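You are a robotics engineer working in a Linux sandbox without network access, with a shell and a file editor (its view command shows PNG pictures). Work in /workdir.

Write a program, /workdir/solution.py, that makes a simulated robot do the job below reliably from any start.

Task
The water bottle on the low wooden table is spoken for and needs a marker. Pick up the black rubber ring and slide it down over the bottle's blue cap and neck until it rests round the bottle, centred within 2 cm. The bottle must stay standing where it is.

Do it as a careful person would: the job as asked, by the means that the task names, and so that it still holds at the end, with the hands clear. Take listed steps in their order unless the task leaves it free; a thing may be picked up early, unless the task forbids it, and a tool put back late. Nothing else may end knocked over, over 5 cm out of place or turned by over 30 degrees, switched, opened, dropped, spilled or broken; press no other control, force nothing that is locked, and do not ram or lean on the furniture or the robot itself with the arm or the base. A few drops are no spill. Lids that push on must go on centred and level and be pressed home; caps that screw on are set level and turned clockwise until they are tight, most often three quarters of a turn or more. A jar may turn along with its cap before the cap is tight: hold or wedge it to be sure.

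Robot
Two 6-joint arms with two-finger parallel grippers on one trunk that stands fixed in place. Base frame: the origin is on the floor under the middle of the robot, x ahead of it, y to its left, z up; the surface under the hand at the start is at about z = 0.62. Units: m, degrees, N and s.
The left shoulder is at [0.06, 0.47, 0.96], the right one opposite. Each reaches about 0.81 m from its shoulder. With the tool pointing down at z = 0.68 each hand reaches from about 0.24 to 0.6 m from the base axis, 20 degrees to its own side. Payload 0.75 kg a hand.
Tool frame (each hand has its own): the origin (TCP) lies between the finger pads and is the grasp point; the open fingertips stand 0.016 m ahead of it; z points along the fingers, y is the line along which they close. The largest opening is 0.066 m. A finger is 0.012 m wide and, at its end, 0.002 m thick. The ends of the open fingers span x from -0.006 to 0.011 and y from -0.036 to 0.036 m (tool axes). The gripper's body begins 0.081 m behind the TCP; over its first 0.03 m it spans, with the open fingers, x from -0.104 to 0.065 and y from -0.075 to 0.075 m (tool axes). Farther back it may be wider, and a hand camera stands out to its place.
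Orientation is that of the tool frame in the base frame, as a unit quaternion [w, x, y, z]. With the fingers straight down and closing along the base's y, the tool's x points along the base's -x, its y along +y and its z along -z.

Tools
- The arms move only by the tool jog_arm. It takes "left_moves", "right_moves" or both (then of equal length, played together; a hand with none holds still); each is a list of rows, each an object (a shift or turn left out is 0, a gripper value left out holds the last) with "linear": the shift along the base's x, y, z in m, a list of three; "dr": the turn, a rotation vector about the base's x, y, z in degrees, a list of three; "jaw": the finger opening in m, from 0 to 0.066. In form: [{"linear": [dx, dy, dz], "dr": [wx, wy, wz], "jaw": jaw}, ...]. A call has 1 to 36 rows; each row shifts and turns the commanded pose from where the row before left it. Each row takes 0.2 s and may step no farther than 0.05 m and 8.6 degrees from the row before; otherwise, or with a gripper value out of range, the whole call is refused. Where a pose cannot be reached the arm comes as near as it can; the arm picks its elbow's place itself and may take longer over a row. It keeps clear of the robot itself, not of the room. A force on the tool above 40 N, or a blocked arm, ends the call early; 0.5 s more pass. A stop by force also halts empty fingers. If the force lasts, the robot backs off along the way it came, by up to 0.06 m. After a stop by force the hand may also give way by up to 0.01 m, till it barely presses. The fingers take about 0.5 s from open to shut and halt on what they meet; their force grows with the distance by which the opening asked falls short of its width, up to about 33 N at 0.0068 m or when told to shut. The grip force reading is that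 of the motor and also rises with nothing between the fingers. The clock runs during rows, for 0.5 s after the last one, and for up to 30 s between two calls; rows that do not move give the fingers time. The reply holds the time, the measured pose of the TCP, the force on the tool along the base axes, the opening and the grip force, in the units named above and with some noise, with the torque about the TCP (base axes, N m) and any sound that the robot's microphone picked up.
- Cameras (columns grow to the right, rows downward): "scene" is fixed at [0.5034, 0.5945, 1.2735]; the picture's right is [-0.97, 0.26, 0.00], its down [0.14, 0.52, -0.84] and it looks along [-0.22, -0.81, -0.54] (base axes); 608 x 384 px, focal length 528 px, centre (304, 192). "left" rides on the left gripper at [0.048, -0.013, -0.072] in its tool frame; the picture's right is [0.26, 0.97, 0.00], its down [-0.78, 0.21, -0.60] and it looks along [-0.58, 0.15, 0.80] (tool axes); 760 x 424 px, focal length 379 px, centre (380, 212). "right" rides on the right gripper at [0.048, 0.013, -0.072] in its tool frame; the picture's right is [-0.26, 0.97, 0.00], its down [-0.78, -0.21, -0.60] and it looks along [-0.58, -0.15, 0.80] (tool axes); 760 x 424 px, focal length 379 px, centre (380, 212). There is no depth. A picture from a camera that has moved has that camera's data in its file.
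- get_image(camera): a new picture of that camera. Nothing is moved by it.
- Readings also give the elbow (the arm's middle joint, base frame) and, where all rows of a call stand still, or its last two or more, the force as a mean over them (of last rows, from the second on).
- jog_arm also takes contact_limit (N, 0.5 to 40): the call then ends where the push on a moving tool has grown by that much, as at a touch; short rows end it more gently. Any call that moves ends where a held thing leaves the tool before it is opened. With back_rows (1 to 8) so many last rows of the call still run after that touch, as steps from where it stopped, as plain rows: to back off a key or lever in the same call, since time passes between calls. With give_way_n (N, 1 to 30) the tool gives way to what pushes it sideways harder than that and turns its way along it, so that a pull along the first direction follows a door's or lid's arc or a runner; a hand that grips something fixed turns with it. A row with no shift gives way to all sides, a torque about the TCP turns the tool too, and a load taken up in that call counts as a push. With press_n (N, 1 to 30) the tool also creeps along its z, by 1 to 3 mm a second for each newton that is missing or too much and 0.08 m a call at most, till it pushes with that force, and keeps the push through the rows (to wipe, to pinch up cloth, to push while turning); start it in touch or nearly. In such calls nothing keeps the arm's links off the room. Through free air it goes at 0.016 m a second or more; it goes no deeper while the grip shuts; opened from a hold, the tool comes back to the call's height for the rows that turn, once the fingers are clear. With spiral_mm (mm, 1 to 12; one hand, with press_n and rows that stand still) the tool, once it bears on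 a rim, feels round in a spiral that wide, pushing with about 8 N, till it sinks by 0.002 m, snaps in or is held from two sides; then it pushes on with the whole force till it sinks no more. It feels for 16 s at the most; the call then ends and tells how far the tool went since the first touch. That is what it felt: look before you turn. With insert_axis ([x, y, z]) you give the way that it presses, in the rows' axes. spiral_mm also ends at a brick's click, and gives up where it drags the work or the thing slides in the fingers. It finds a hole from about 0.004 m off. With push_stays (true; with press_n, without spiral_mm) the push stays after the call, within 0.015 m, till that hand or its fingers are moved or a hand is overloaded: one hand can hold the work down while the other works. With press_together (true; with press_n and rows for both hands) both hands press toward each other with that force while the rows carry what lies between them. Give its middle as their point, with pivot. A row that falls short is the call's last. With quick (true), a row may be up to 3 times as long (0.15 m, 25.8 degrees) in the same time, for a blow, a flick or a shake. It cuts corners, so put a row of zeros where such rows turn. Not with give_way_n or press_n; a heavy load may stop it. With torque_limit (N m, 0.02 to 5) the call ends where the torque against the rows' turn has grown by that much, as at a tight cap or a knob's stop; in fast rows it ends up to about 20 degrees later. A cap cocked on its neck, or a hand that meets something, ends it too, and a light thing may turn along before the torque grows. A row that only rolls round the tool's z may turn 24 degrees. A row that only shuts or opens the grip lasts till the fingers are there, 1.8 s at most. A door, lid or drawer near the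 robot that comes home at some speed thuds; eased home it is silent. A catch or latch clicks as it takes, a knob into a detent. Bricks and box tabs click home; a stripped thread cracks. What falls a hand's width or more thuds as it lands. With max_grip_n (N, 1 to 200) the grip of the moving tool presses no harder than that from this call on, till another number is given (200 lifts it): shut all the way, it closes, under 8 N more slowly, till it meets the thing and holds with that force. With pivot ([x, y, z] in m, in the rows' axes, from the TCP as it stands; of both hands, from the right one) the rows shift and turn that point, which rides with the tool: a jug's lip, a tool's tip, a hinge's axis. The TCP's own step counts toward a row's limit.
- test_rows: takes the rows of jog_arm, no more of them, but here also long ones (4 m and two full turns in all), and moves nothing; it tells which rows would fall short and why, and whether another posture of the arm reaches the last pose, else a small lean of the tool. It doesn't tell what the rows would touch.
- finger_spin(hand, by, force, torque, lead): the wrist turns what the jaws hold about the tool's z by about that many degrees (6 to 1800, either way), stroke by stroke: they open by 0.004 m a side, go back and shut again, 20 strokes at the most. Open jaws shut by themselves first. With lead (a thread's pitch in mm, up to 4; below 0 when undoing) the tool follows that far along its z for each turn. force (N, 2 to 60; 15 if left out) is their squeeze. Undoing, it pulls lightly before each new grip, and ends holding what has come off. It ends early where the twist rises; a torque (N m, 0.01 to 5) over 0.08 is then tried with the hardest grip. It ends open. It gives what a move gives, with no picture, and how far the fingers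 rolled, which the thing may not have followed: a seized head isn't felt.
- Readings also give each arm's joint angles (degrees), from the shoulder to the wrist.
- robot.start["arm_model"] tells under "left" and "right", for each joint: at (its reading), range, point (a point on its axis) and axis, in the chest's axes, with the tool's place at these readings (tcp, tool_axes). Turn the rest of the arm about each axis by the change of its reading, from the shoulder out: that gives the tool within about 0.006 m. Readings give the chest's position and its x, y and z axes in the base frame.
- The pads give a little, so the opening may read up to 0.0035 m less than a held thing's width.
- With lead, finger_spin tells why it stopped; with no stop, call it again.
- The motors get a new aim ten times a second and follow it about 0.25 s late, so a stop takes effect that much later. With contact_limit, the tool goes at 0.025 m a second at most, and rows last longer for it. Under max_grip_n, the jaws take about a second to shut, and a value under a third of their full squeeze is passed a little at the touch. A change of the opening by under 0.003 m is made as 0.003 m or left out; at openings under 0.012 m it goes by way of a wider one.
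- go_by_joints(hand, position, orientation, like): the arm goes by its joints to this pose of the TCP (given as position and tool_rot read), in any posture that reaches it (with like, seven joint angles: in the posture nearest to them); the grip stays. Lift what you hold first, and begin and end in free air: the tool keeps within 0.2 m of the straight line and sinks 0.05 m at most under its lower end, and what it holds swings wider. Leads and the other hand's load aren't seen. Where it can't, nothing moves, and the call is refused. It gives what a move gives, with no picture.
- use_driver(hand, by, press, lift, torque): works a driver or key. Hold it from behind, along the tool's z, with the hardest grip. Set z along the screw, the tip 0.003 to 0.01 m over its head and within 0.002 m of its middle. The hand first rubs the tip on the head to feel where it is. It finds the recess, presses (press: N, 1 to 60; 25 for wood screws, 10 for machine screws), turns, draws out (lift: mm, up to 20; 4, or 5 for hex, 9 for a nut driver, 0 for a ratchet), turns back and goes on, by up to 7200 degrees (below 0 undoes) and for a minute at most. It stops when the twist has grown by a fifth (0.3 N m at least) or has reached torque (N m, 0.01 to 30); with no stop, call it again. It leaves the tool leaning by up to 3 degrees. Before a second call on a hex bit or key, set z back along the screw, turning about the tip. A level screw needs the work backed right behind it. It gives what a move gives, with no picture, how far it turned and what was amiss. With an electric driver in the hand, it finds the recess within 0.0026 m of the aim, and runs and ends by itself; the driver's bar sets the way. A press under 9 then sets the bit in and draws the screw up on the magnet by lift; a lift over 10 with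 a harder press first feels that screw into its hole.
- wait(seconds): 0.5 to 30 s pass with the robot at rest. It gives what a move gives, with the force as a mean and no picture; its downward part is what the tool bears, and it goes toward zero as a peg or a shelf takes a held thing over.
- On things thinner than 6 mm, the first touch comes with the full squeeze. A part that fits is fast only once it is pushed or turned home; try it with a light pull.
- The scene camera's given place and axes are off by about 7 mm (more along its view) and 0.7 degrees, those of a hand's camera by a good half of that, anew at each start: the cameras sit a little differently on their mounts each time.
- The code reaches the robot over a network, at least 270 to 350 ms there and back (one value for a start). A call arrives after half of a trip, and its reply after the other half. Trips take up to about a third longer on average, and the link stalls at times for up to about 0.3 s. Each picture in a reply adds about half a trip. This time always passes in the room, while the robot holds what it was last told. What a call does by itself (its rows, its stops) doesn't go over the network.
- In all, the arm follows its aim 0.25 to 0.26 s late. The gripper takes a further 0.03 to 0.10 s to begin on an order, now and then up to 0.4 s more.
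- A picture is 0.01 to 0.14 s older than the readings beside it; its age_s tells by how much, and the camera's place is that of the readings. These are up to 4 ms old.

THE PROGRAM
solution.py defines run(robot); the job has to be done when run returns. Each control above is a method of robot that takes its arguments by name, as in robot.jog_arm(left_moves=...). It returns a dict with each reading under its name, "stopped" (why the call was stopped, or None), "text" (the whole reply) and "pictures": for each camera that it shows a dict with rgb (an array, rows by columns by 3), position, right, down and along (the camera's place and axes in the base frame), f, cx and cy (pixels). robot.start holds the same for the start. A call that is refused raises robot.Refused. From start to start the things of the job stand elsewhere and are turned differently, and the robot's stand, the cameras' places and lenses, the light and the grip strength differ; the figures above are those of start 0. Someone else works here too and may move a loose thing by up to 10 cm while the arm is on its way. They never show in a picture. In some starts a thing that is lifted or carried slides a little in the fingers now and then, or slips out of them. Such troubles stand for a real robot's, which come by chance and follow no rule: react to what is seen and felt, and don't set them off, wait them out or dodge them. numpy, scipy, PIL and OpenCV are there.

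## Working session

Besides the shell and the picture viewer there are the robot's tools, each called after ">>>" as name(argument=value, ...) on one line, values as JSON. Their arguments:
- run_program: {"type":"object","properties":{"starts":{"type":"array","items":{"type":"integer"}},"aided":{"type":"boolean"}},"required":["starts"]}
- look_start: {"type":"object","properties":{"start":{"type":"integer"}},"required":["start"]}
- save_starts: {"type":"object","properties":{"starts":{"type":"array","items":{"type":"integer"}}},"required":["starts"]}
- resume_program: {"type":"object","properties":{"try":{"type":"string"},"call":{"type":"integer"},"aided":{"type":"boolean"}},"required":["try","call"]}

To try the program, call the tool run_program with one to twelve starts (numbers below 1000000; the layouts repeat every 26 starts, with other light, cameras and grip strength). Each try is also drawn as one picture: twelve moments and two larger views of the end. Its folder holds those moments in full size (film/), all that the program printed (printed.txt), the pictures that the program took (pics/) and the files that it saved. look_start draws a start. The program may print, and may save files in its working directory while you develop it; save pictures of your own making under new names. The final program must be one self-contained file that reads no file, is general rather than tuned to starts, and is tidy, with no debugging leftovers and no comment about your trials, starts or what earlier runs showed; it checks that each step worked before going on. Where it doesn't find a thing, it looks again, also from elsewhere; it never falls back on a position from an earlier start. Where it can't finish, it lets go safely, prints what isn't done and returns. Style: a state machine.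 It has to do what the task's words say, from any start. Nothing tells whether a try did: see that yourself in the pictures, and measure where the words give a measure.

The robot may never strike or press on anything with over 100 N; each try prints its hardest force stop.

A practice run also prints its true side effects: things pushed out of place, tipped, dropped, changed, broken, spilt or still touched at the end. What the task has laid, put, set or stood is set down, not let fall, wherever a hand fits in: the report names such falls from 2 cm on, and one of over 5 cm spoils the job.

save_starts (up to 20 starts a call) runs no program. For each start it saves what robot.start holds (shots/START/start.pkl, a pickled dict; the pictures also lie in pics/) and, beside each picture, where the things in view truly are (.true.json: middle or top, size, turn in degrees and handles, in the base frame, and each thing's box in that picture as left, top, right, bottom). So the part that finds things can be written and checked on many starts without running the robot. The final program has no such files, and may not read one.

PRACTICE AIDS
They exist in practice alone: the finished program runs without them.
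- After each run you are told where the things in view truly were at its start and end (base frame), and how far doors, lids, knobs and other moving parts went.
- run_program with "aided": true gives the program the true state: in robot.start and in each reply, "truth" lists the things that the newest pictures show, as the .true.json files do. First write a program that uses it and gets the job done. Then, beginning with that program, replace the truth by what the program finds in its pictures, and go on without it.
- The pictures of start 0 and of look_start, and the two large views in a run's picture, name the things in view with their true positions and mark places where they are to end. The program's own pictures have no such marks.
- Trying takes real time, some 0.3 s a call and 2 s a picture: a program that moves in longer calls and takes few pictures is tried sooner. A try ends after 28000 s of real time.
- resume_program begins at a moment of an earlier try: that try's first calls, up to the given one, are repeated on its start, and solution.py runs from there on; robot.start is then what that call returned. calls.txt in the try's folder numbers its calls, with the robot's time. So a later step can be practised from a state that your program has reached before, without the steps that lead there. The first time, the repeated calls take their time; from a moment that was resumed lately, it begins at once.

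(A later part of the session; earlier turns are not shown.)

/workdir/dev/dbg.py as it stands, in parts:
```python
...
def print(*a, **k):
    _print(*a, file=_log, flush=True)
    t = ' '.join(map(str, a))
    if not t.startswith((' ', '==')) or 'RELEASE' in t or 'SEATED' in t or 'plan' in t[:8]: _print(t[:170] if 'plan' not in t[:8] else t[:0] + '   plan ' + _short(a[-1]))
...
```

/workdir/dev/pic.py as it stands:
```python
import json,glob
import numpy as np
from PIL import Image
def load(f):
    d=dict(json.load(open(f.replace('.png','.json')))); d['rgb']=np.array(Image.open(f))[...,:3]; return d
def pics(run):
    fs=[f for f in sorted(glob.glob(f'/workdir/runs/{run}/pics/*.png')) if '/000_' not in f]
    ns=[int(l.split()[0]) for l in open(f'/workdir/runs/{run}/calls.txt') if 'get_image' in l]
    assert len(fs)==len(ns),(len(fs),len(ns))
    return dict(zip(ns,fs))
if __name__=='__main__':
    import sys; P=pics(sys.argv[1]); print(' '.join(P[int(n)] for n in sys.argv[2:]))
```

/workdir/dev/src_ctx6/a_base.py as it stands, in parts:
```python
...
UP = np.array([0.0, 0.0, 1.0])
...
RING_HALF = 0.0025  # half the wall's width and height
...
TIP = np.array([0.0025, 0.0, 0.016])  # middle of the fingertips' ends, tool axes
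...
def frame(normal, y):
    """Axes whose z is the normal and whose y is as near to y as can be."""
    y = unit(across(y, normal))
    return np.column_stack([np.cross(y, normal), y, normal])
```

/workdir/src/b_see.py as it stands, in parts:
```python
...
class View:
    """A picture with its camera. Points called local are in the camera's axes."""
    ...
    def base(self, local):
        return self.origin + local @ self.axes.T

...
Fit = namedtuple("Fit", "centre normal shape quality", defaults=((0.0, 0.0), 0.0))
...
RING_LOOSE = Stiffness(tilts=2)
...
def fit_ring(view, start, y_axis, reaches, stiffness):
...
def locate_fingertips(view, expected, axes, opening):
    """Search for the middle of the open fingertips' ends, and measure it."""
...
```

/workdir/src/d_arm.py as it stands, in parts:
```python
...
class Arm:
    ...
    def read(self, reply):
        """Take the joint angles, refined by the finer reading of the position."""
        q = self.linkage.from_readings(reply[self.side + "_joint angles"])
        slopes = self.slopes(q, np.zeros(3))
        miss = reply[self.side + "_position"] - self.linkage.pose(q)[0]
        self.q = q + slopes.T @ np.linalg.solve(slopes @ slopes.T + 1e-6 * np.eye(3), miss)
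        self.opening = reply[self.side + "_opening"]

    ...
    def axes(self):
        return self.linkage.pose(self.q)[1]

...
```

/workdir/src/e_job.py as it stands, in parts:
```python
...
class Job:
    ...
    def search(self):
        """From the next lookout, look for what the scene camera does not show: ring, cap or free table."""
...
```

View /workdir/dev/m.png

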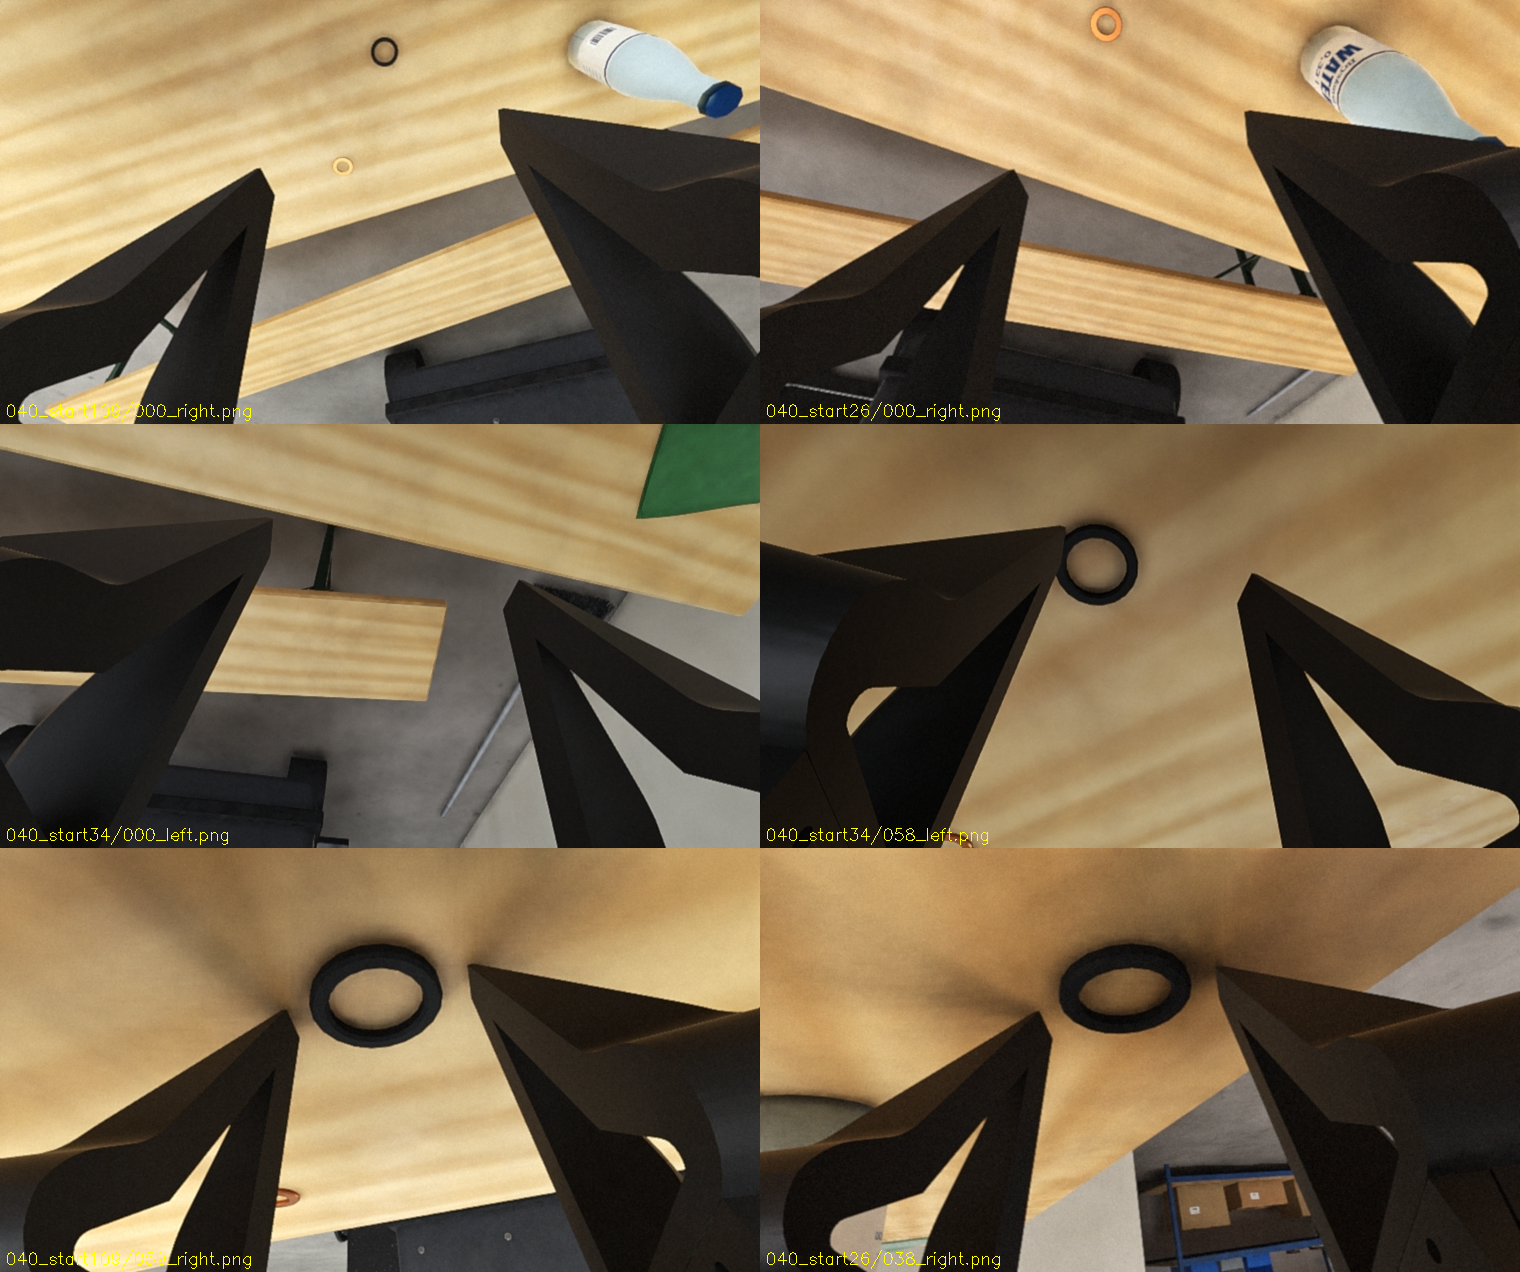

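```bash
cd /workdir; cat > dev/ttip.py <<'E'
import sys,re,glob,pickle; sys.path.insert(0,'/workdir/dev'); 
exec(''.join(open(f'/workdir/src/{n}.py').read() for n in 'a_base b_see'.split()))
from pic import *
np.set_printoptions(precision=2,suppress=True,linewidth=200)
def camaxes(side):  # tool axes in the camera's axes
    s=1 if side=='left' else -1
    return Rotation.from_matrix(np.array([[0.26*s,0.966,0],[-0.776,0.208*s,-0.595],[-0.575,0.154*s,0.803]])).as_matrix()
def tips(v,side,op,guess=None):
    A=camaxes(side); c=(TIP-np.array([0.048,-0.013*(1 if side=='left' else -1),-0.072]))@A.T if guess is None else guess
    return locate_fingertips(v,v.base(c),v.axes@A,op)
def one(run):
    P=pics(run); out=[]; L=open(f'runs/{run}/log.txt').read().split('\n'); st=''; last=[]
    for i,l in enumerate(L):
        if l.startswith('== close_in'): st='c'; last=[]; continue
        if l.startswith('==') and st=='c':
            st=''
            side='left' if 'left' in P[last[0][0]] else 'right'
            v0=View(load(f'runs/{run}/pics/000_{side}.png')); t0=tips(v0,side,0.066)
            out.append(f'{run} {side} start tips {t0.centre*1000} q{t0.quality:.2f}  next: {[x[:60] for x in L[i+1:i+2]]}')
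            for n,c,F,op in last[:1]+last[-3:]:
                v=View(load(P[n])); t=tips(v,side,last[0][3]/1000,t0.centre); A=camaxes(side)
                r=fit_ring(v,Fit(c,v.axes.T@UP),A[:,1],(8,4,2,2),RING_LOOSE)
                def clr(t):
                    B=frame(t.normal,A[:,1])
                    return np.array([min((t.centre+B@[x,y,0]-r.centre)@r.normal+RING_HALF for x in(-.005,.005)) for y in(-.025,.025)])*1000
                out.append(f'    #{n} tips-d {(t.centre-t0.centre)*1000} q{t.quality:.2f} clr0 {clr(t0._replace(normal=A[:,2]))} clr0fit {clr(t0)} clr {clr(t)} Fz {F} op {op}')
        if st=='c':
            m=re.search(r'F \[.*, (\S+)\] e\S+ op (\S+)',l)
            if m: F,op=float(m[1]),float(m[2])
            m=re.match(r'   ring #(\d+) \[(.*?)\] base',l)
            if m: last.append((int(m[1]),np.array(m[2].split(),float)/1000,F,op))
    return '\n'.join(out)
from multiprocessing import Pool
with Pool(6) as p:
    for o in p.map(one,sys.argv[1:]): print(o)
E
OMP_NUM_THREADS=1 python3 dev/ttip.py $(ls runs | grep "^040") | sed -e 's/\[ */[/g; s/  */ /g'
```

```text
040_start109 right start tips [-0.55 -15.26 104.47] q1.00 next: ['Setback: the right arm was stopped: stopped in row 3 (right ']
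 #12 tips-d [0.01 0.01 -0.01] q1.00 clr0 [22.68 23.01] clr0fit [22.57 23.19] clr [22.62 23.15] Fz 8.4 op 50.0
 #20 tips-d [0. -0.11 0.15] q1.00 clr0 [0.66 0.48] clr0fit [0.55 0.66] clr [0.4 0.44] Fz 15.1 op 50.0
 #22 tips-d [0.01 -0.07 -0.16] q1.00 clr0 [0.68 0.66] clr0fit [0.56 0.84] clr [0.7 0.87] Fz 17.7 op 50.0
 #24 tips-d [0.02 -0.08 -0.29] q1.00 clr0 [0.58 0.53] clr0fit [0.47 0.71] clr [0.69 0.83] Fz 20.0 op 50.3
040_start109 right start tips [-0.55 -15.26 104.47] q1.00 next: [' jaw (0.0265,) 0.0252 4.3 ring[0.387, -0.135, 0.623] t2 b']
 #40 tips-d [0.02 0.05 -0.22] q1.00 clr0 [18.82 18.98] clr0fit [18.71 19.15] clr [18.9 19.31] Fz 9.8 op 50.0
 #46 tips-d [0.02 0. -0.42] q1.00 clr0 [0.87 0.99] clr0fit [0.76 1.16] clr [1.06 1.38] Fz 12.3 op 50.3
 #48 tips-d [0.02 0.02 -0.66] q1.00 clr0 [0.89 0.89] clr0fit [0.79 1.06] clr [1.23 1.45] Fz 13.3 op 50.3
 #50 tips-d [0.03 0.01 -0.58] q1.00 clr0 [0.87 0.84] clr0fit [0.77 1.01] clr [1.14 1.35] Fz 13.7 op 50.3
040_start109 right start tips [-0.55 -15.26 104.47] q1.00 next: [' jaw (0.0265,) 0.0255 2.7 ring[0.382, -0.134, 0.623] t0 b']
 #67 tips-d [0.01 -0.01 -0.02] q1.00 clr0 [23.12 22.91] clr0fit [23.01 23.09] clr [23.03 23.11] Fz 9.5 op 49.6
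 #69 tips-d [0.01 -0.02 0.01] q1.00 clr0 [7.89 7.94] clr0fit [7.77 8.12] clr [7.77 8.1 ] Fz 8.7 op 49.6
 #71 tips-d [0.02 -0.06 0.08] q1.00 clr0 [2.48 2.74] clr0fit [2.37 2.92] clr [2.27 2.81] Fz 10.6 op 49.6
 #73 tips-d [0.02 -0.06 0.02] q1.00 clr0 [0.6 0.82] clr0fit [0.49 1. ] clr [0.43 0.93] Fz 11.0 op 49.6
040_start109 left start tips [-2.03 -15.21 99.81] q0.97 next: [' jaw (0.0265,) 0.0252 2.1 ring[0.326, -0.002, 0.623] t0 b']
 #105 tips-d [0.04 -0.07 0.07] q1.00 clr0 [19.34 19.73] clr0fit [19.22 19.8 ] clr [19.1 19.74] Fz 7.8 op 50.0
 #107 tips-d [0.04 -0.08 0.09] q1.00 clr0 [7.74 7.91] clr0fit [7.62 7.99] clr [7.48 7.91] Fz 8.4 op 50.0
 #109 tips-d [0.05 -0.13 0.13] q1.00 clr0 [1.53 1.69] clr0fit [1.41 1.76] clr [1.21 1.63] Fz 9.4 op 50.0
 #111 tips-d [0.04 -0.12 0.17] q1.00 clr0 [0.91 1.02] clr0fit [0.79 1.1 ] clr [0.56 0.94] Fz 8.3 op 50.0
040_start26 right start tips [-3.21 -15.4 107.26] q1.00 next: ['Setback: the right arm was stopped: stopped in row 1 (right ']
 #24 tips-d [-0.02 0.03 -0.21] q1.00 clr0 [14.23 14.44] clr0fit [14.28 14.42] clr [14.45 14.48] Fz 8.7 op 49.9
 #28 tips-d [-0.01 0.01 -0.19] q1.00 clr0 [2.7 2.63] clr0fit [2.75 2.61] clr [2.87 2.65] Fz 11.0 op 49.9
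 #30 tips-d [0.01 0.13 -0.87] q1.00 clr0 [1.52 1.25] clr0fit [1.57 1.23] clr [2.12 1.69] Fz 14.1 op 50.2
 #32 tips-d [0.01 0.14 -0.96] q1.00 clr0 [1.43 1. ] clr0fit [1.48 0.98] clr [2.07 1.48] Fz 17.1 op 50.6
040_start26 left start tips [1.95 -17.34 104.41] q1.00 next: [' jaw (0.0265,) 0.0256 2.6 ring[0.354, 0.001, 0.623] t0 bo']
 #51 tips-d [0.06 0.11 -0.36] q1.00 clr0 [20.07 19.45] clr0fit [20.14 19.31] clr [20.34 19.65] Fz 10.6 op 49.9
 #53 tips-d [0.05 0.14 -0.38] q1.00 clr0 [7.25 7.3 ] clr0fit [7.32 7.16] clr [7.56 7.54] Fz 10.0 op 49.9
 #55 tips-d [0.07 0.07 -0.37] q1.00 clr0 [2.96 3.27] clr0fit [3.03 3.14] clr [3.21 3.45] Fz 9.9 op 49.9
 #57 tips-d [0.07 0.03 -0.32] q1.00 clr0 [0.96 1.27] clr0fit [1.03 1.14] clr [1.16 1.39] Fz 12.3 op 49.9
040_start27 left start tips [-4.88 -14.02 102.03] q1.00 next: [' jaw (0.0265,) 0.0255 2.9 ring[0.353, -0.059, 0.623] t0 b']
 #22 tips-d [-0.02 -0.04 0. ] q0.99 clr0 [18.01 18.6 ] clr0fit [18.11 18.52] clr [18.05 18.52] Fz 8.7 op 50.0
 #24 tips-d [-0.02 -0.03 -0.01] q0.99 clr0 [5.78 5.95] clr0fit [5.88 5.86] clr [5.82 5.88] Fz 8.8 op 50.0
 #26 tips-d [-0.02 -0.05 0.02] q0.99 clr0 [2.41 2.68] clr0fit [2.51 2.59] clr [2.43 2.58] Fz 10.8 op 50.0
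 #28 tips-d [-0.02 -0.08 0.02] q0.99 clr0 [0.91 1.15] clr0fit [1.01 1.07] clr [0.91 1.03] Fz 11.2 op 50.0
040_start28 left start tips [1.43 -18.06 108.03] q0.99 next: [' jaw (0.0265,) 0.027 2.2 ring[0.34, 0.007, 0.623] t1 bot[']
 #12 tips-d [-0.06 0.04 -0.14] q1.00 clr0 [28.15 28.5 ] clr0fit [28.38 28.25] clr [28.45 28.44] Fz 9.3 op 50.0
 #18 tips-d [-0.07 0.05 -0.17] q0.99 clr0 [1.78 1.41] clr0fit [2.02 1.16] clr [2.14 1.4 ] Fz 11.1 op 50.0
 #20 tips-d [-0.04 0.15 -0.82] q1.00 clr0 [2.21 1.15] clr0fit [2.45 0.89] clr [3.22 1.76] Fz 14.2 op 50.3
 #22 tips-d [-0.05 0.11 -0.71] q1.00 clr0 [1.81 1.13] clr0fit [2.04 0.88] clr [2.68 1.63] Fz 15.0 op 50.3
040_start29 right start tips [2.31 -15.68 102.51] q1.00 next: [' jaw (0.0265,) 0.0255 2.5 ring[0.256, -0.238, 0.623] t0 b']
 #13 tips-d [1.85 1.92 -8.58] q0.67 clr0 [20.75 20.44] clr0fit [20.9 20.31] clr [26.3 27.55] Fz 7.8 op 50.0
 #15 tips-d [1.84 1.91 -8.56] q0.65 clr0 [7.63 7.97] clr0fit [7.78 7.84] clr [13.18 15.06] Fz 9.3 op 50.0
 #17 tips-d [-0.03 -0.06 0.21] q0.79 clr0 [2.05 2.81] clr0fit [2.2 2.67] clr [2.02 2.51] Fz 8.8 op 50.0
 #19 tips-d [-0.04 -0.1 0.29] q0.81 clr0 [1.09 1.76] clr0fit [1.24 1.62] clr [0.99 1.39] Fz 8.5 op 50.0
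040_start29 left start tips [1.34 -18.02 92.8 ] q1.00 next: [' jaw (0.0265,) 0.0258 3.1 ring[0.305, 0.007, 0.623] t0 bo']
 #52 tips-d [-0.02 -0.06 0.13] q1.00 clr0 [23.88 24. ] clr0fit [23.87 23.97] clr [23.68 23.88] Fz 8.4 op 50.0
 #54 tips-d [-0.01 -0.07 0.14] q1.00 clr0 [9.12 9.37] clr0fit [9.12 9.34] clr [8.91 9.24] Fz 6.6 op 50.0
 #56 tips-d [0. -0.14 0.13] q0.99 clr0 [3.66 3.77] clr0fit [3.66 3.75] clr [3.41 3.63] Fz 8.9 op 50.0
 #58 tips-d [0. -0.18 0.17] q1.00 clr0 [0.81 1.07] clr0fit [0.81 1.04] clr [0.52 0.86] Fz 8.1 op 50.0
040_start30 left start tips [0.7 -19.26 88.89] q0.97 next: [' jaw (0.0265,) 0.0258 1.6 ring[0.312, 0.096, 0.623] t0 bo']
 #12 tips-d [-0.08 -0.06 -0.01] q0.96 clr0 [26.96 24.73] clr0fit [27.25 24.49] clr [27.2 24.5] Fz 8.6 op 50.0
 #14 tips-d [-0.07 -0.1 0.01] q0.96 clr0 [9.78 9.78] clr0fit [10.07 9.53] clr [9.96 9.51] Fz 9.2 op 50.0
 #16 tips-d [-0.07 -0.13 0.07] q0.96 clr0 [3.26 2.75] clr0fit [3.55 2.51] clr [3.35 2.44] Fz 8.9 op 50.0
 #18 tips-d [-0.07 -0.2 0.49] q0.96 clr0 [1.25 0.62] clr0fit [1.54 0.37] clr [0.95 -0.1 ] Fz 11.6 op 49.8
040_start32 left start tips [-0.88 -17.74 99.44] q0.93 next: [' jaw (0.0265,) 0.025 2.1 ring[0.474, 0.152, 0.623] t0 bot']
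 #12 tips-d [-0.02 0.1 -0.39] q1.00 clr0 [23.73 24.11] clr0fit [23.66 24.19] clr [24.01 24.58] Fz 8.4 op 49.9
 #16 tips-d [-0.01 0.02 -0.2 ] q1.00 clr0 [2.44 2.47] clr0fit [2.37 2.56] clr [2.5 2.77] Fz 9.5 op 49.9
 #18 tips-d [0.01 -0.04 -0.12] q1.00 clr0 [0.68 0.84] clr0fit [0.61 0.93] clr [0.64 1.02] Fz 9.6 op 49.9
 #20 tips-d [-0.01 -0.04 -0.05] q1.00 clr0 [0.7 0.59] clr0fit [0.63 0.68] clr [0.62 0.7 ] Fz 9.8 op 49.9
040_start33 left start tips [-5.07 -15.2 97.61] q1.00 next: [' jaw (0.0265,) 0.0252 3.1 ring[0.418, 0.019, 0.623] t0 bo']
 #23 tips-d [0.05 0.01 -0.1 ] q1.00 clr0 [25.03 24.31] clr0fit [24.98 24.37] clr [25.04 24.5 ] Fz 8.7 op 50.0
 #25 tips-d [0.04 0.02 -0.07] q1.00 clr0 [8.95 9.38] clr0fit [8.9 9.44] clr [8.95 9.55] Fz 9.4 op 50.0
 #27 tips-d [0.05 -0. -0.01] q1.00 clr0 [3.08 2.95] clr0fit [3.03 3.01] clr [3.02 3.05] Fz 9.3 op 50.0
 #29 tips-d [0.03 -0.03 0.04] q1.00 clr0 [0.88 1.05] clr0fit [0.83 1.11] clr [0.74 1.1 ] Fz 9.6 op 50.0
040_start34 right start tips [-2.65 -13.93 108.64] q1.00 next: [' jaw (0.0265,) 0.025 2.7 ring[0.349, -0.077, 0.623] t1 bo']
 #12 tips-d [0.01 0.03 -0.11] q1.00 clr0 [21.75 21.67] clr0fit [21.66 21.72] clr [21.75 21.8 ] Fz 9.3 op 49.9
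 #14 tips-d [0.01 0.01 -0.11] q1.00 clr0 [7.99 7.69] clr0fit [7.9 7.74] clr [7.99 7.81] Fz 9.2 op 49.9
 #16 tips-d [0.01 -0.01 -0.08] q1.00 clr0 [1.05 1.01] clr0fit [0.96 1.06] clr [1.01 1.1 ] Fz 9.4 op 49.9
 #18 tips-d [0.01 -0.01 -0.08] q1.00 clr0 [0.97 0.67] clr0fit [0.88 0.73] clr [0.94 0.75] Fz 7.3 op 49.9
040_start34 left start tips [4.63 -17.98 100.64] q0.85 next: [' jaw (0.05,) 0.0495 0.0 ring[0.301, 0.023, 0.623] t0 bot[']
 #52 tips-d [-0.03 -0.02 -0.26] q1.00 clr0 [19.99 20.24] clr0fit [20.3 19.95] clr [20.54 20.1 ] Fz 8.9 op 49.9
 #52 tips-d [-0.03 -0.02 -0.26] q1.00 clr0 [19.99 20.24] clr0fit [20.3 19.95] clr [20.54 20.1 ] Fz 8.9 op 49.9
 #54 tips-d [-0.04 -0.05 -0.26] q1.00 clr0 [4.33 4.78] clr0fit [4.64 4.49] clr [4.85 4.62] Fz 9.7 op 49.9
 #56 tips-d [0. -0.15 0.16] q0.99 clr0 [0.25 0.71] clr0fit [0.56 0.42] clr [0.35 0.17] Fz 15.7 op 49.9
040_start34 left start tips [4.63 -17.98 100.64] q0.85 next: [' jaw (0.0265,) 0.025 2.6 ring[0.302, 0.023, 0.623] t0 bot']
 #73 tips-d [-0.04 -0.01 -0.27] q1.00 clr0 [21.41 21.67] clr0fit [21.73 21.38] clr [21.96 21.54] Fz 9.0 op 49.9
 #75 tips-d [-0.04 -0.02 -0.27] q1.00 clr0 [8.61 8.73] clr0fit [8.93 8.44] clr [9.16 8.6 ] Fz 8.6 op 49.9
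 #77 tips-d [-0.03 -0.04 -0.19] q1.00 clr0 [2.78 2.8 ] clr0fit [3.09 2.51] clr [3.24 2.61] Fz 9.5 op 49.9
 #79 tips-d [-0.01 -0.08 -0.15] q1.00 clr0 [0.7 0.56] clr0fit [1.01 0.27] clr [1.09 0.32] Fz 9.7 op 49.9
040_start35 left start tips [0.9 -18.95 101.13] q0.97 next: [' jaw (0.0265,) 0.0254 2.6 ring[0.35, 0.002, 0.623] t0 bot']
 #12 tips-d [-0.02 0. 0.06] q1.00 clr0 [23.26 23.18] clr0fit [23.36 22.99] clr [23.33 22.96] Fz 7.4 op 50.1
 #16 tips-d [-0.01 -0.02 0.07] q1.00 clr0 [3.54 3.61] clr0fit [3.64 3.42] clr [3.58 3.38] Fz 6.3 op 50.1
 #18 tips-d [-0. -0.08 0.18] q1.00 clr0 [0.52 0.76] clr0fit [0.62 0.56] clr [0.42 0.43] Fz 9.2 op 50.1
 #20 tips-d [0. -0.08 0.2 ] q1.00 clr0 [0.81 0.94] clr0fit [0.91 0.75] clr [0.69 0.61] Fz 9.2 op 50.1
040_start36 right start tips [-3.67 -12.43 99.07] q1.00 next: [' jaw (0.0265,) 0.0252 2.3 ring[0.446, -0.115, 0.623] t0 b']
 #20 tips-d [0.03 -0.05 0.13] q1.00 clr0 [23.2 23.66] clr0fit [23.07 23.81] clr [22.96 23.66] Fz 7.2 op 50.0
 #24 tips-d [0.03 -0.06 0.15] q1.00 clr0 [2.9 2.76] clr0fit [2.77 2.92] clr [2.64 2.75] Fz 8.4 op 50.0
 #26 tips-d [0.03 -0.07 0.19] q1.00 clr0 [0.9 0.77] clr0fit [0.77 0.93] clr [0.6 0.73] Fz 10.4 op 50.0
 #28 tips-d [0.04 -0.07 0.17] q1.00 clr0 [0.44 0.3 ] clr0fit [0.31 0.45] clr [0.15 0.27] Fz 8.4 op 50.0
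040_start36 left start tips [1.41 -16.77 90.01] q0.97 next: [' jaw (0.0265,) 0.0248 3.0 ring[0.331, 0.014, 0.623] t0 bo']
 #61 tips-d [-0.09 -0.04 -0. ] q0.99 clr0 [20.01 19.85] clr0fit [20.45 19.42] clr [20.34 19.48] Fz 8.1 op 50.0
 #65 tips-d [-0.09 -0.05 0.04] q0.97 clr0 [2.07 2.14] clr0fit [2.5 1.71] clr [2.35 1.74] Fz 9.3 op 50.0
 #67 tips-d [-0.1 -0.11 0.09] q0.97 clr0 [0.83 1. ] clr0fit [1.27 0.57] clr [1.05 0.52] Fz 12.5 op 50.0
 #69 tips-d [-0.09 -0.06 0.02] q0.99 clr0 [1.09 1.19] clr0fit [1.52 0.76] clr [1.39 0.79] Fz 9.3 op 50.0
040_start83 right start tips [-4. -9.11 91.95] q1.00 next: [' jaw (0.0265,) 0.0252 2.7 ring[0.381, -0.137, 0.623] t0 b']
 #15 tips-d [-0. -0.03 0.08] q1.00 clr0 [21.74 21.88] clr0fit [21.64 21.97] clr [21.57 21.89] Fz 8.5 op 50.0
 #21 tips-d [-0. -0.05 0.12] q1.00 clr0 [1.02 0.73] clr0fit [0.93 0.82] clr [0.82 0.7 ] Fz 9.5 op 50.0
 #23 tips-d [-0. -0.04 0.13] q1.00 clr0 [1.72 1.47] clr0fit [1.63 1.56] clr [1.52 1.44] Fz 9.7 op 50.0
 #25 tips-d [-0. -0.05 0.12] q1.00 clr0 [1.07 0.8 ] clr0fit [0.97 0.89] clr [0.86 0.77] Fz 5.8 op 50.0
040_start83 left start tips [2.95 -14.97 101.03] q1.00 next: [' jaw (0.0265,) 0.0254 2.8 ring[0.38, -0.021, 0.623] t0 bo']
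 #57 tips-d [-0.03 -0.04 0.03] q1.00 clr0 [25.41 24.41] clr0fit [25.76 24.08] clr [25.66 24.09] Fz 9.0 op 50.0
 #69 tips-d [-0.03 -0.06 0.07] q1.00 clr0 [2.18 1.56] clr0fit [2.53 1.23] clr [2.39 1.19] Fz 9.5 op 50.0
 #71 tips-d [-0.04 -0.05 0.07] q1.00 clr0 [2.13 1.55] clr0fit [2.48 1.22] clr [2.35 1.19] Fz 4.2 op 50.0
 #73 tips-d [-0.04 -0.06 0.07] q1.00 clr0 [1.52 0.99] clr0fit [1.86 0.66] clr [1.73 0.63] Fz 3.3 op 50.0
```

```bash
cd /workdir; wc -l src/*; cat dev/build.sh; cat src/a_base*
```

```text
   86 src/a_base.py
  318 src/b_see.py
  179 src/c_plan.py
  146 src/d_arm.py
  448 src/e_job.py
 1177 total
#!/bin/sh
cd /workdir
cat src/a_base.py src/b_see.py src/c_plan.py src/d_arm.py src/e_job.py > solution.py
[ "$1" = dev ] && cat dev/dbg.py >> solution.py
python3 -c "import solution" && rm -rf __pycache__
"""Put the black rubber ring on the water bottle, level and centred on its blue cap.

The job is a state machine (class Job). The scene camera tells roughly where the ring and the cap
are. All fine work is done from the hand camera, which sees fingertips, ring and cap in one picture,
so that the errors of the arm's readings drop out. Lengths are in m and angles in degrees.
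"""
from collections import namedtuple
from functools import partial

import cv2
import numpy as np
from scipy import ndimage
from scipy.optimize import least_squares
from scipy.spatial.transform import Rotation

UP = np.array([0.0, 0.0, 1.0])
LEVEL = np.array([1.0, 1.0, 0.0])
TABLE_Z = 0.62

RING_RADIUS = 0.0154  # of the wall's centre line
RING_HALF = 0.0025  # half the wall's width and height
RING_CHAMFER = 0.0012
RING_WIDTH = 2 * (RING_RADIUS + RING_HALF)
RING_Z = TABLE_Z + RING_HALF

CAP_Z = TABLE_Z + 0.225  # height of the cap's upper rim
CAP_TOP_RADIUS, CAP_SKIRT_RADIUS, CAP_HEIGHT, CAP_SIDES = 0.0143, 0.0153, 0.0077, 10
SEAT_HEIGHT = 0.0043  # of the ring's middle over the rim, when the ring comes to bear

JAW_WIDE = 0.066
JAW_OPEN = 0.050
JAW_FREE = 0.0375  # just clear of the ring
JAW_HOLD = 0.0265  # the soft ring is held only once it is squashed this far
JAW_STEP = 0.0031  # the least change that the jaws make
TIP = np.array([0.0025, 0.0, 0.016])  # middle of the fingertips' ends, tool axes
TIP_HALF_WIDTH = 0.005
TIP_CLEARANCE = 0.0008  # over the table, as the fingers close

TRAVEL_Z = CAP_Z + 0.055  # fingertip height at which the hand passes over the bottle
HOVER = np.array([0.015, 0.0, -0.06])  # from a thing to the fingertips at the first close look, tool axes


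def unit(v):
    return v / np.linalg.norm(v, axis=-1, keepdims=True)


def grid(*steps):
    return np.stack(np.meshgrid(*steps), -1).reshape(-1, len(steps))


def turn(axis, degrees):
    """Rotation matrices about 'x', 'y' or 'z', one for each angle."""
    vector = np.multiply.outer(np.radians(degrees), np.eye(3)["xyz".index(axis)])
    return Rotation.from_rotvec(vector.reshape(-1, 3)).as_matrix().reshape(*np.shape(degrees), 3, 3)


def attitude(yaw, tilt):
    """Tool axes with the fingers down, their ends level, and tilted toward the heading yaw."""
    return turn("z", yaw) @ turn("y", 180.0 - np.asarray(tilt))


def angle_between(a, b):
    return np.degrees(np.arccos(np.clip(a @ b, -1, 1)))


def align(a, b):
    """The smallest rotation that takes direction a to direction b."""
    return Rotation.align_vectors(b, a)[0].as_matrix()


def rotation_vector(start, end):
    """The turn from one set of axes to another."""
    return Rotation.from_matrix(end @ start.T).as_rotvec(degrees=True)


def across(v, normal):
    """The part of v at right angles to the normal."""
    return v - normal * (v @ normal)


def frame(normal, y):
    """Axes whose z is the normal and whose y is as near to y as can be."""
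    y = unit(across(y, normal))
    return np.column_stack([np.cross(y, normal), y, normal])
```

```bash
cd /workdir; cat src/b_see*
```

```text
# ------------------------------------------------------------------ finding things in pictures

class View:
    """A picture with its camera. Points called local are in the camera's axes."""

    def __init__(self, picture):
        self.rgb = np.asarray(picture["rgb"], np.float32)
        self.origin = np.array(picture["position"], float)
        self.axes = Rotation.from_matrix(
            np.column_stack([picture["right"], picture["down"], picture["along"]])).as_matrix()
        self.focal = picture["f"]
        self.centre = np.array([picture["cx"], picture["cy"]]) - 0.5

    def turn_about(self, pivot, rotation):
        self.origin = pivot + rotation @ (self.origin - pivot)
        self.axes = rotation @ self.axes

    def local(self, points):
        return (points - self.origin) @ self.axes

    def base(self, local):
        return self.origin + local @ self.axes.T

    def pixels(self, local):
        return local[..., :2] / np.maximum(local[..., 2:], 1e-3) * self.focal + self.centre

    def pixel_distance(self, a, b):
        return np.linalg.norm(self.pixels(a) - self.pixels(b))

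    def ray(self, pixel):
        return np.append((pixel - self.centre) / self.focal, 1.0)

    def on_level(self, pixel, z):
        """Where a pixel's ray meets the height z, or None."""
        way = self.axes @ self.ray(pixel)
        distance = (z - self.origin[2]) / way[2] if way[2] < 0 else -1
        return self.origin + distance * way if distance > 0 else None

    def sample(self, image, pixels):
        """An image's values at a grid of pixels, and which of these lie inside the picture."""
        inside = ((pixels >= 0) & (pixels <= np.array(image.shape[1::-1]) - 1)).all(-1)
        pixels = np.clip(pixels, -10, 1e4).astype(np.float32)
        return cv2.remap(image, pixels[..., 0], pixels[..., 1], cv2.INTER_CUBIC), inside


MAP_STEP = 0.0015
MAP = np.stack(np.meshgrid(np.arange(0.12, 0.78, MAP_STEP), np.arange(-0.6, 0.7, MAP_STEP), RING_Z,
                           indexing="ij"), -1)[:, :, 0]


def table_map(view):
    """The picture as seen straight down on the table, and which parts of that the camera sees."""
    return view.sample(view.rgb, view.pixels(view.local(MAP)))


def find_ring(view, least_score=0.72):
    """The place on the table of a black circle of the ring's size, lighter inside and out, or None."""
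    top, seen = table_map(view)
    light = np.where(seen, np.log(np.clip(top[..., 0], 0, 255) + 12), np.nan).astype(np.float32)
    darkest = cv2.erode(np.where(seen, light, 9), np.ones((3, 3), np.uint8))

    def shifted(image, radius, angle):
        offset = np.round(radius / MAP_STEP * np.array([np.cos(angle), np.sin(angle)])).astype(int)
        return np.roll(image, -offset, (0, 1))

    total, count = np.zeros(seen.shape), np.zeros(seen.shape)
    for angle in np.linspace(0, 2 * np.pi, 20, endpoint=False):
        around = np.minimum(shifted(light, 0.0235, angle), shifted(light, 0.006, angle))
        contrast = np.clip(around - shifted(darkest, RING_RADIUS, angle), -0.3, 0.9)
        total += np.nan_to_num(contrast)
        count += np.isfinite(contrast)
    score = ndimage.uniform_filter(total / np.maximum(count, 11), 3)
    best = np.unravel_index(score.argmax(), score.shape)
    return MAP[best].copy() if score[best] > least_score else None


def is_blue(colours):
    red, green, blue = np.moveaxis(colours, -1, 0)
    return (blue - red > 0.25 * (blue + red) + 5) & (blue > 0.9 * green)


def shows_cap(view, place, hidden):
    """Whether the picture has the cap's colour around a place on its top, as far as that is not hidden."""
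    steps = np.linspace(-0.009, 0.009, 13)
    pixels = view.pixels(view.local(place + grid(steps, steps, [0])[None]))
    colours, inside = view.sample(view.rgb, pixels)
    seen = inside & (view.sample(hidden, pixels)[0] < 0.5)
    return (is_blue(colours) & seen).sum() >= 0.4 * seen.sum()


def find_cap(view):
    """The place of the cap: a blue spot of its size at its height, with a pale neck below. Or None."""
    labels, _ = ndimage.label(ndimage.binary_opening(is_blue(cv2.GaussianBlur(view.rgb, (0, 0), 0.8))))
    found = []
    for number, box in enumerate(ndimage.find_objects(labels), 1):
        rows, columns = np.nonzero(labels[box] == number)
        pixel = np.array([columns.mean() + box[1].start, rows.mean() + box[0].start])
        place = view.on_level(pixel, CAP_Z - 0.002)
        if place is None or not (0.15 < place[0] < 0.8 and abs(place[1]) < 0.7):
            continue
        size = len(rows) / (np.pi * (CAP_TOP_RADIUS * view.focal / view.local(place)[2]) ** 2)
        body = place - np.linspace(0.03, 0.09, 7)[None, :, None] * UP
        colours, inside = view.sample(view.rgb, view.pixels(view.local(body)))
        pale = (colours[..., 2] > 0.8 * colours[..., 0]) & (colours.min(-1) > 70)
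        if 0.3 < size < 1.8:
            found.append((abs(np.log(size)) + 1.5 * (inside & ~pale).mean(), place))
    misfit, place = min(found, key=lambda option: option[0], default=(np.inf, None))
    return np.array([place[0], place[1], CAP_Z]) if misfit < 1.4 else None


def find_free_spots(view, ring):
    """Spots between the two arms that the picture shows to be bare table for 6 cm around."""
    top, seen = table_map(view)
    from_ring = np.linalg.norm(MAP - ring, axis=-1)
    beside_ring = seen & (from_ring > 0.035) & (from_ring < 0.06)
    if not beside_ring.any():
        return []
    tone = np.log(np.clip(cv2.blur(top, (3, 3)), 0, 255) + 10)
    tone -= np.median(tone[beside_ring], 0)
    wood = seen & (np.abs(tone.mean(-1)) < 0.45) & (np.abs(tone[..., 0] - tone[..., 1]) < 0.11)
    wood &= np.abs(tone[..., 0] - tone[..., 2]) < 0.3
    free = ndimage.distance_transform_edt(wood | (from_ring < 0.035)) * MAP_STEP > 0.06
    free &= (np.abs(MAP[..., 1]) < 0.3) & (MAP[..., 0] > 0.25) & (MAP[..., 0] < 0.52) & (from_ring > 0.04)
    return list(MAP[::14, ::14][free[::14, ::14]])


# ------------------------------------------------------------------ measuring ring, cap and fingertips

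# A fitted thing, in the camera's axes. Quality is the share of its outline that the picture bears out.
Fit = namedtuple("Fit", "centre normal shape quality", defaults=((0.0, 0.0), 0.0))

# How firmly a fit keeps to its start, in pixels per unit: the normal's tilts about x and y, the shape's
# numbers, the centre's height along the normal, its depth in the picture, and the common bias of all edges.
Stiffness = namedtuple("Stiffness", "tilts shape height depth bias", defaults=(1e4, 0, 0, 1))
RING_LYING = Stiffness(tilts=20)
RING_SQUEEZED = Stiffness(tilts=300, shape=1, height=5000)
RING_HELD = Stiffness(tilts=(2000, 20), shape=(1, 30), depth=1e5)
RING_SLID = Stiffness(tilts=(2000, 2))
RING_LOOSE = Stiffness(tilts=2)
CAP_FAR = Stiffness(tilts=30, shape=1, height=400, bias=30)
CAP_NEAR = Stiffness(tilts=1000, shape=1, height=400, bias=30)
FINGERS = Stiffness(tilts=60, shape=1e6, bias=30)

RING_SECTION = np.array([(a * r, b * h) for a in (-1, 1) for b in (-1, 1) for r, h in
                         ((RING_HALF, RING_HALF - RING_CHAMFER), (RING_HALF - RING_CHAMFER, RING_HALF))])
RING_SPOKES = np.linspace(0, 2 * np.pi, 80, endpoint=False)
FINGER_EDGES = np.array([[(0.0099, 0.0127, -0.025), (0.005, 0.0016, 0)], [(0.005, 0, 0), (-0.005, 0, 0)],
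                         [(-0.005, 0, 0), (-0.0138, 0.0023, -0.025)]])  # from the middle of a finger's end
EDGE_STEP, EDGE_SIDE = 0.25, 8  # pixels between samples across an edge; samples to either side of it


def outward_normals(tangents, points):
    normals = unit(tangents[:, ::-1] * [1, -1])
    return normals * np.sign(((points - points.mean(0)) * normals).sum())


def ring_outline(view, centre, axes, squash, slant):
    """Pixels of the ring's outer and inner edge, and their normals, which point away from the rubber.

    The ring is squashed by a share of its width, along a line that lies at a slant to the y axis.
    """
    spokes, line = np.column_stack([np.cos(RING_SPOKES), np.sin(RING_SPOKES)]), np.array([np.sin(slant), np.cos(slant)])
    spokes = (spokes - squash * np.outer(spokes @ line, line)) @ axes[:, :2].T
    middle = view.pixels(centre + RING_RADIUS * spokes)
    normals = outward_normals(np.roll(middle, -1, 0) - np.roll(middle, 1, 0), middle)
    corners = view.pixels(centre + spokes[:, None] * (RING_RADIUS + RING_SECTION[:, :1])
                          + RING_SECTION[:, 1:] * axes[:, 2])
    reach, each = (corners * normals[:, None]).sum(2), np.arange(len(spokes))
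    return np.r_[corners[each, reach.argmax(1)], corners[each, reach.argmin(1)]], np.r_[normals, -normals]


def cap_outline(view, centre, axes, phase):
    """Pixels of the cap's upper rim, then of its lower rim, with their outward normals."""
    angles = phase + np.arange(CAP_SIDES + 1) * 2 * np.pi / CAP_SIDES
    spokes = np.column_stack([np.cos(angles), np.sin(angles)]) @ axes[:, :2].T
    side, share = np.repeat(np.arange(CAP_SIDES), 6), np.tile(np.linspace(0.12, 0.88, 6), CAP_SIDES)[:, None]
    points, normals = [], []
    for radius, depth in ((CAP_TOP_RADIUS, 0), (CAP_SKIRT_RADIUS, CAP_HEIGHT)):
        corners = view.pixels(centre - depth * axes[:, 2] + radius * spokes)
        tangents = corners[side + 1] - corners[side]
        points.append(corners[side] + share * tangents)
        normals.append(outward_normals(tangents, points[-1]))
    return np.concatenate(points), np.concatenate(normals)


def finger_outline(view, centre, axes, opening):
    """Pixels of the edges of both fingers near their ends, with their outward normals."""
    points, normals = [], []
    for side in (-1, 1):
        for start, end in view.pixels(centre + ((FINGER_EDGES + [0, opening / 2, 0]) * [1, side, 1]) @ axes.T):
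            points.append(np.linspace(start, end, 16)[2:-2])
            normals.append(np.tile(side * unit((end - start)[::-1] * [-1, 1]), (12, 1)))
    return np.concatenate(points), np.concatenate(normals)


def best_centre(view, image, centre, points, normals, shifts):
    """Of an outline's shifted centres, the one at which the image rises most from inside to outside."""
    centres = centre + shifts
    scales = (centre[2] / centres[:, 2])[:, None, None]
    moved = view.pixels(centres)[:, None] + scales * (points - view.pixels(centre))
    (outer, seen), (inner, _) = (view.sample(image, moved + k * normals) for k in (3, -3))
    return centres[np.nansum(np.clip(outer - inner, -0.2, 0.5) * seen, 1).argmax()]


def nearest_edges(view, image, points, normals, reach, strength):
    """The strongest edge along each normal: its pixel, its strength, and the values before and behind it."""
    steps = np.arange(-reach - EDGE_SIDE * EDGE_STEP, reach + EDGE_SIDE * EDGE_STEP + 0.01, EDGE_STEP)
    values, inside = view.sample(image, points[:, None] + steps[:, None] * normals[:, None])
    score = strength(np.gradient(values, EDGE_STEP, axis=1))
    each, at = np.arange(len(points)), score[:, EDGE_SIDE:-EDGE_SIDE].argmax(1) + EDGE_SIDE
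    before, peak, after = (score[each, at + k] for k in (-2, 0, 2))
    finer = np.clip((before - after) / np.minimum(before - 2 * peak + after, -1e-6), -2, 2) * EDGE_STEP
    edges = points + (steps[at] + finer)[:, None] * normals
    return edges, peak * inside.all(1), values[each, at - EDGE_SIDE], values[each, at + EDGE_SIDE]


def fit_outline(outline, edges_of, start, y_axis, reaches, stiffness):
    """Fit a centre, a normal and a shape to edges, searching ever closer to the outline."""
    axes = frame(start.normal, y_axis)

    def pose(x):
        return x[:3], axes @ Rotation.from_rotvec([x[3], x[4], 0]).as_matrix(), *x[6:]

    def misfit(x):
        gaps = (((outline(*pose(x))[0] - edges) * normals).sum(1) + x[5])[usable]
        return np.r_[gaps / np.sqrt(1 + np.abs(gaps) / max(0.4, reach / 8)),
                     stiffness.height * (x[:3] - start.centre) @ start.normal,
                     stiffness.depth * (x[2] - start.centre[2]), x[3:5] * stiffness.tilts,
                     stiffness.bias * x[5], (x[6:] - start.shape) * stiffness.shape]

    x = np.r_[start.centre, 0, 0, 0, start.shape]
    scales = [0.001] * 3 + [0.02, 0.02, 0.5] + [0.02] * len(start.shape)
    for reach in reaches:
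        points, normals = outline(*pose(x))
        edges, usable = edges_of(points, normals, reach)
        if usable.sum() < 12:
            return start._replace(quality=0.0)
        x = least_squares(misfit, x, x_scale=scales, max_nfev=15).x
    borne_out = (np.abs(misfit(x)[:usable.sum()]) < 0.55).sum() / len(usable)
    return Fit(x[:3], pose(x)[1][:, 2], x[6:], borne_out)


def fit_ring(view, start, y_axis, reaches, stiffness):
    image = cv2.GaussianBlur(view.rgb.max(2), (0, 0), 0.6)

    def edges_of(points, normals, reach):
        edges, peak, rubber, beyond = nearest_edges(view, image, points, normals, reach, lambda slope: slope)
        return edges, (peak > 8) & (rubber < 110) & (beyond > 1.3 * rubber + 25)

    return fit_outline(partial(ring_outline, view), edges_of, start, y_axis, reaches, stiffness)


def hidden_pixels(view, ring, tips, axes, opening):
    """The pixels that the held ring and the fingers cover, and a few more. All is in the camera's axes."""
    hidden = np.zeros(view.rgb.shape[:2], np.uint8)
    rubber = ring_outline(view, ring.centre, frame(ring.normal, axes[:, 1]), *ring.shape)[0]
    cv2.fillPoly(hidden, [np.round(edge).astype(np.int32) for edge in np.split(rubber, 2)], 1)
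    corners = np.concatenate([FINGER_EDGES[0], FINGER_EDGES[2]])
    corners[[0, 3]] += corners[[0, 3]] - corners[[1, 2]]
    for side in (-1, 1):
        finger = view.pixels(tips + ((corners + [0, opening / 2, 0]) * [1, side, 1]) @ axes.T)
        cv2.fillPoly(hidden, [np.round(finger).astype(np.int32)], 1)
    return cv2.dilate(hidden, np.ones((7, 7), np.uint8)).astype(np.float32)


def fit_cap(view, start, y_axis, hidden, stiffness):
    """Measure the cap where it is not hidden. Its shape is the turn of its corners."""
    image = cv2.GaussianBlur(view.rgb, (0, 0), 0.6)
    upper = np.arange(12 * CAP_SIDES) < 6 * CAP_SIDES

    def strength(slope):
        right_way = np.where(upper[:, None], slope[..., 2] < slope[..., 0], slope.sum(2) > 0)
        return np.linalg.norm(slope, axis=2) * right_way

    def edges_of(points, normals, reach):
        edges, peak, within, beyond = nearest_edges(view, image, points, normals, reach, strength)
        skirt_shows = ((points - np.roll(points, len(points) // 2, 0)) * normals).sum(1) > 1.5
        usable = np.where(upper, within[:, 2] > within[:, 0] + 12, skirt_shows & (beyond[:, 0] > 80))
        return edges, usable & (peak > 6) & (view.sample(hidden, edges[None])[0][0] < 0.5)

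    return fit_outline(partial(cap_outline, view), edges_of, start, y_axis, (6, 4, 2), stiffness)


def locate_cap(view, expected, within, y_axis, hidden, stiffness):
    """Search for the cap around the place where it is expected, and measure it."""
    red, _, blue = np.moveaxis(cv2.GaussianBlur(view.rgb, (0, 0), 1.5), -1, 0)
    not_blue = np.where(hidden > 0.5, np.nan, -np.clip((blue - red) / (blue + red + 40), 0, 1))
    centre, normal, steps = view.local(expected), view.axes.T @ UP, np.linspace(-within, within, 55)
    points, normals = (part[:6 * CAP_SIDES] for part in cap_outline(view, centre, frame(normal, y_axis), 0))
    centre = best_centre(view, not_blue, centre, points, normals, grid(steps, steps, [0]) @ view.axes)
    fits = [fit_cap(view, Fit(centre, normal, [phase]), y_axis, hidden, stiffness)
            for phase in np.arange(3) * 2 * np.pi / (3 * CAP_SIDES)]
    return max(fits, key=lambda fit: fit.quality)


def locate_seated_ring(view, seat, y_axis):
    """Measure the ring on the cap, where it lies level or hangs over the rim to some side."""
    headings = turn("z", np.arange(0, 360, 45)) @ [1.0, 0.0, 0.0]
    poses = [(seat, UP)] + [(seat + out * heading - down * UP, unit(UP + slope * heading)) for heading in headings
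                            for out, down, slope in ((0.004, 0.002, 0.5), (0.010, 0.007, 1.5))]
    fits = [fit_ring(view, Fit(view.local(centre), view.axes.T @ normal), y_axis, (14, 8, 4, 2), RING_LOOSE)
            for centre, normal in poses]
    return max(fits, key=lambda fit: fit.quality - 0.003 * angle_between(view.axes @ fit.normal, UP))


def locate_fingertips(view, expected, axes, opening):
    """Search for the middle of the open fingertips' ends, and measure it."""
    image = cv2.GaussianBlur(view.rgb.max(2), (0, 0), 0.6)
    centre, axes, steps = view.local(expected), view.axes.T @ axes, np.linspace(-0.016, 0.016, 25)
    centre = best_centre(view, np.log(image + 10), centre, *finger_outline(view, centre, axes, opening),
                         grid(steps, steps, steps))

    def edges_of(points, normals, reach):
        edges, peak = nearest_edges(view, image, points, normals, reach, lambda slope: slope)[:2]
        return edges, peak > 6

    return fit_outline(partial(finger_outline, view), edges_of, Fit(centre, axes[:, 2], [opening]),
                       axes[:, 1], (5, 2), FINGERS)
```

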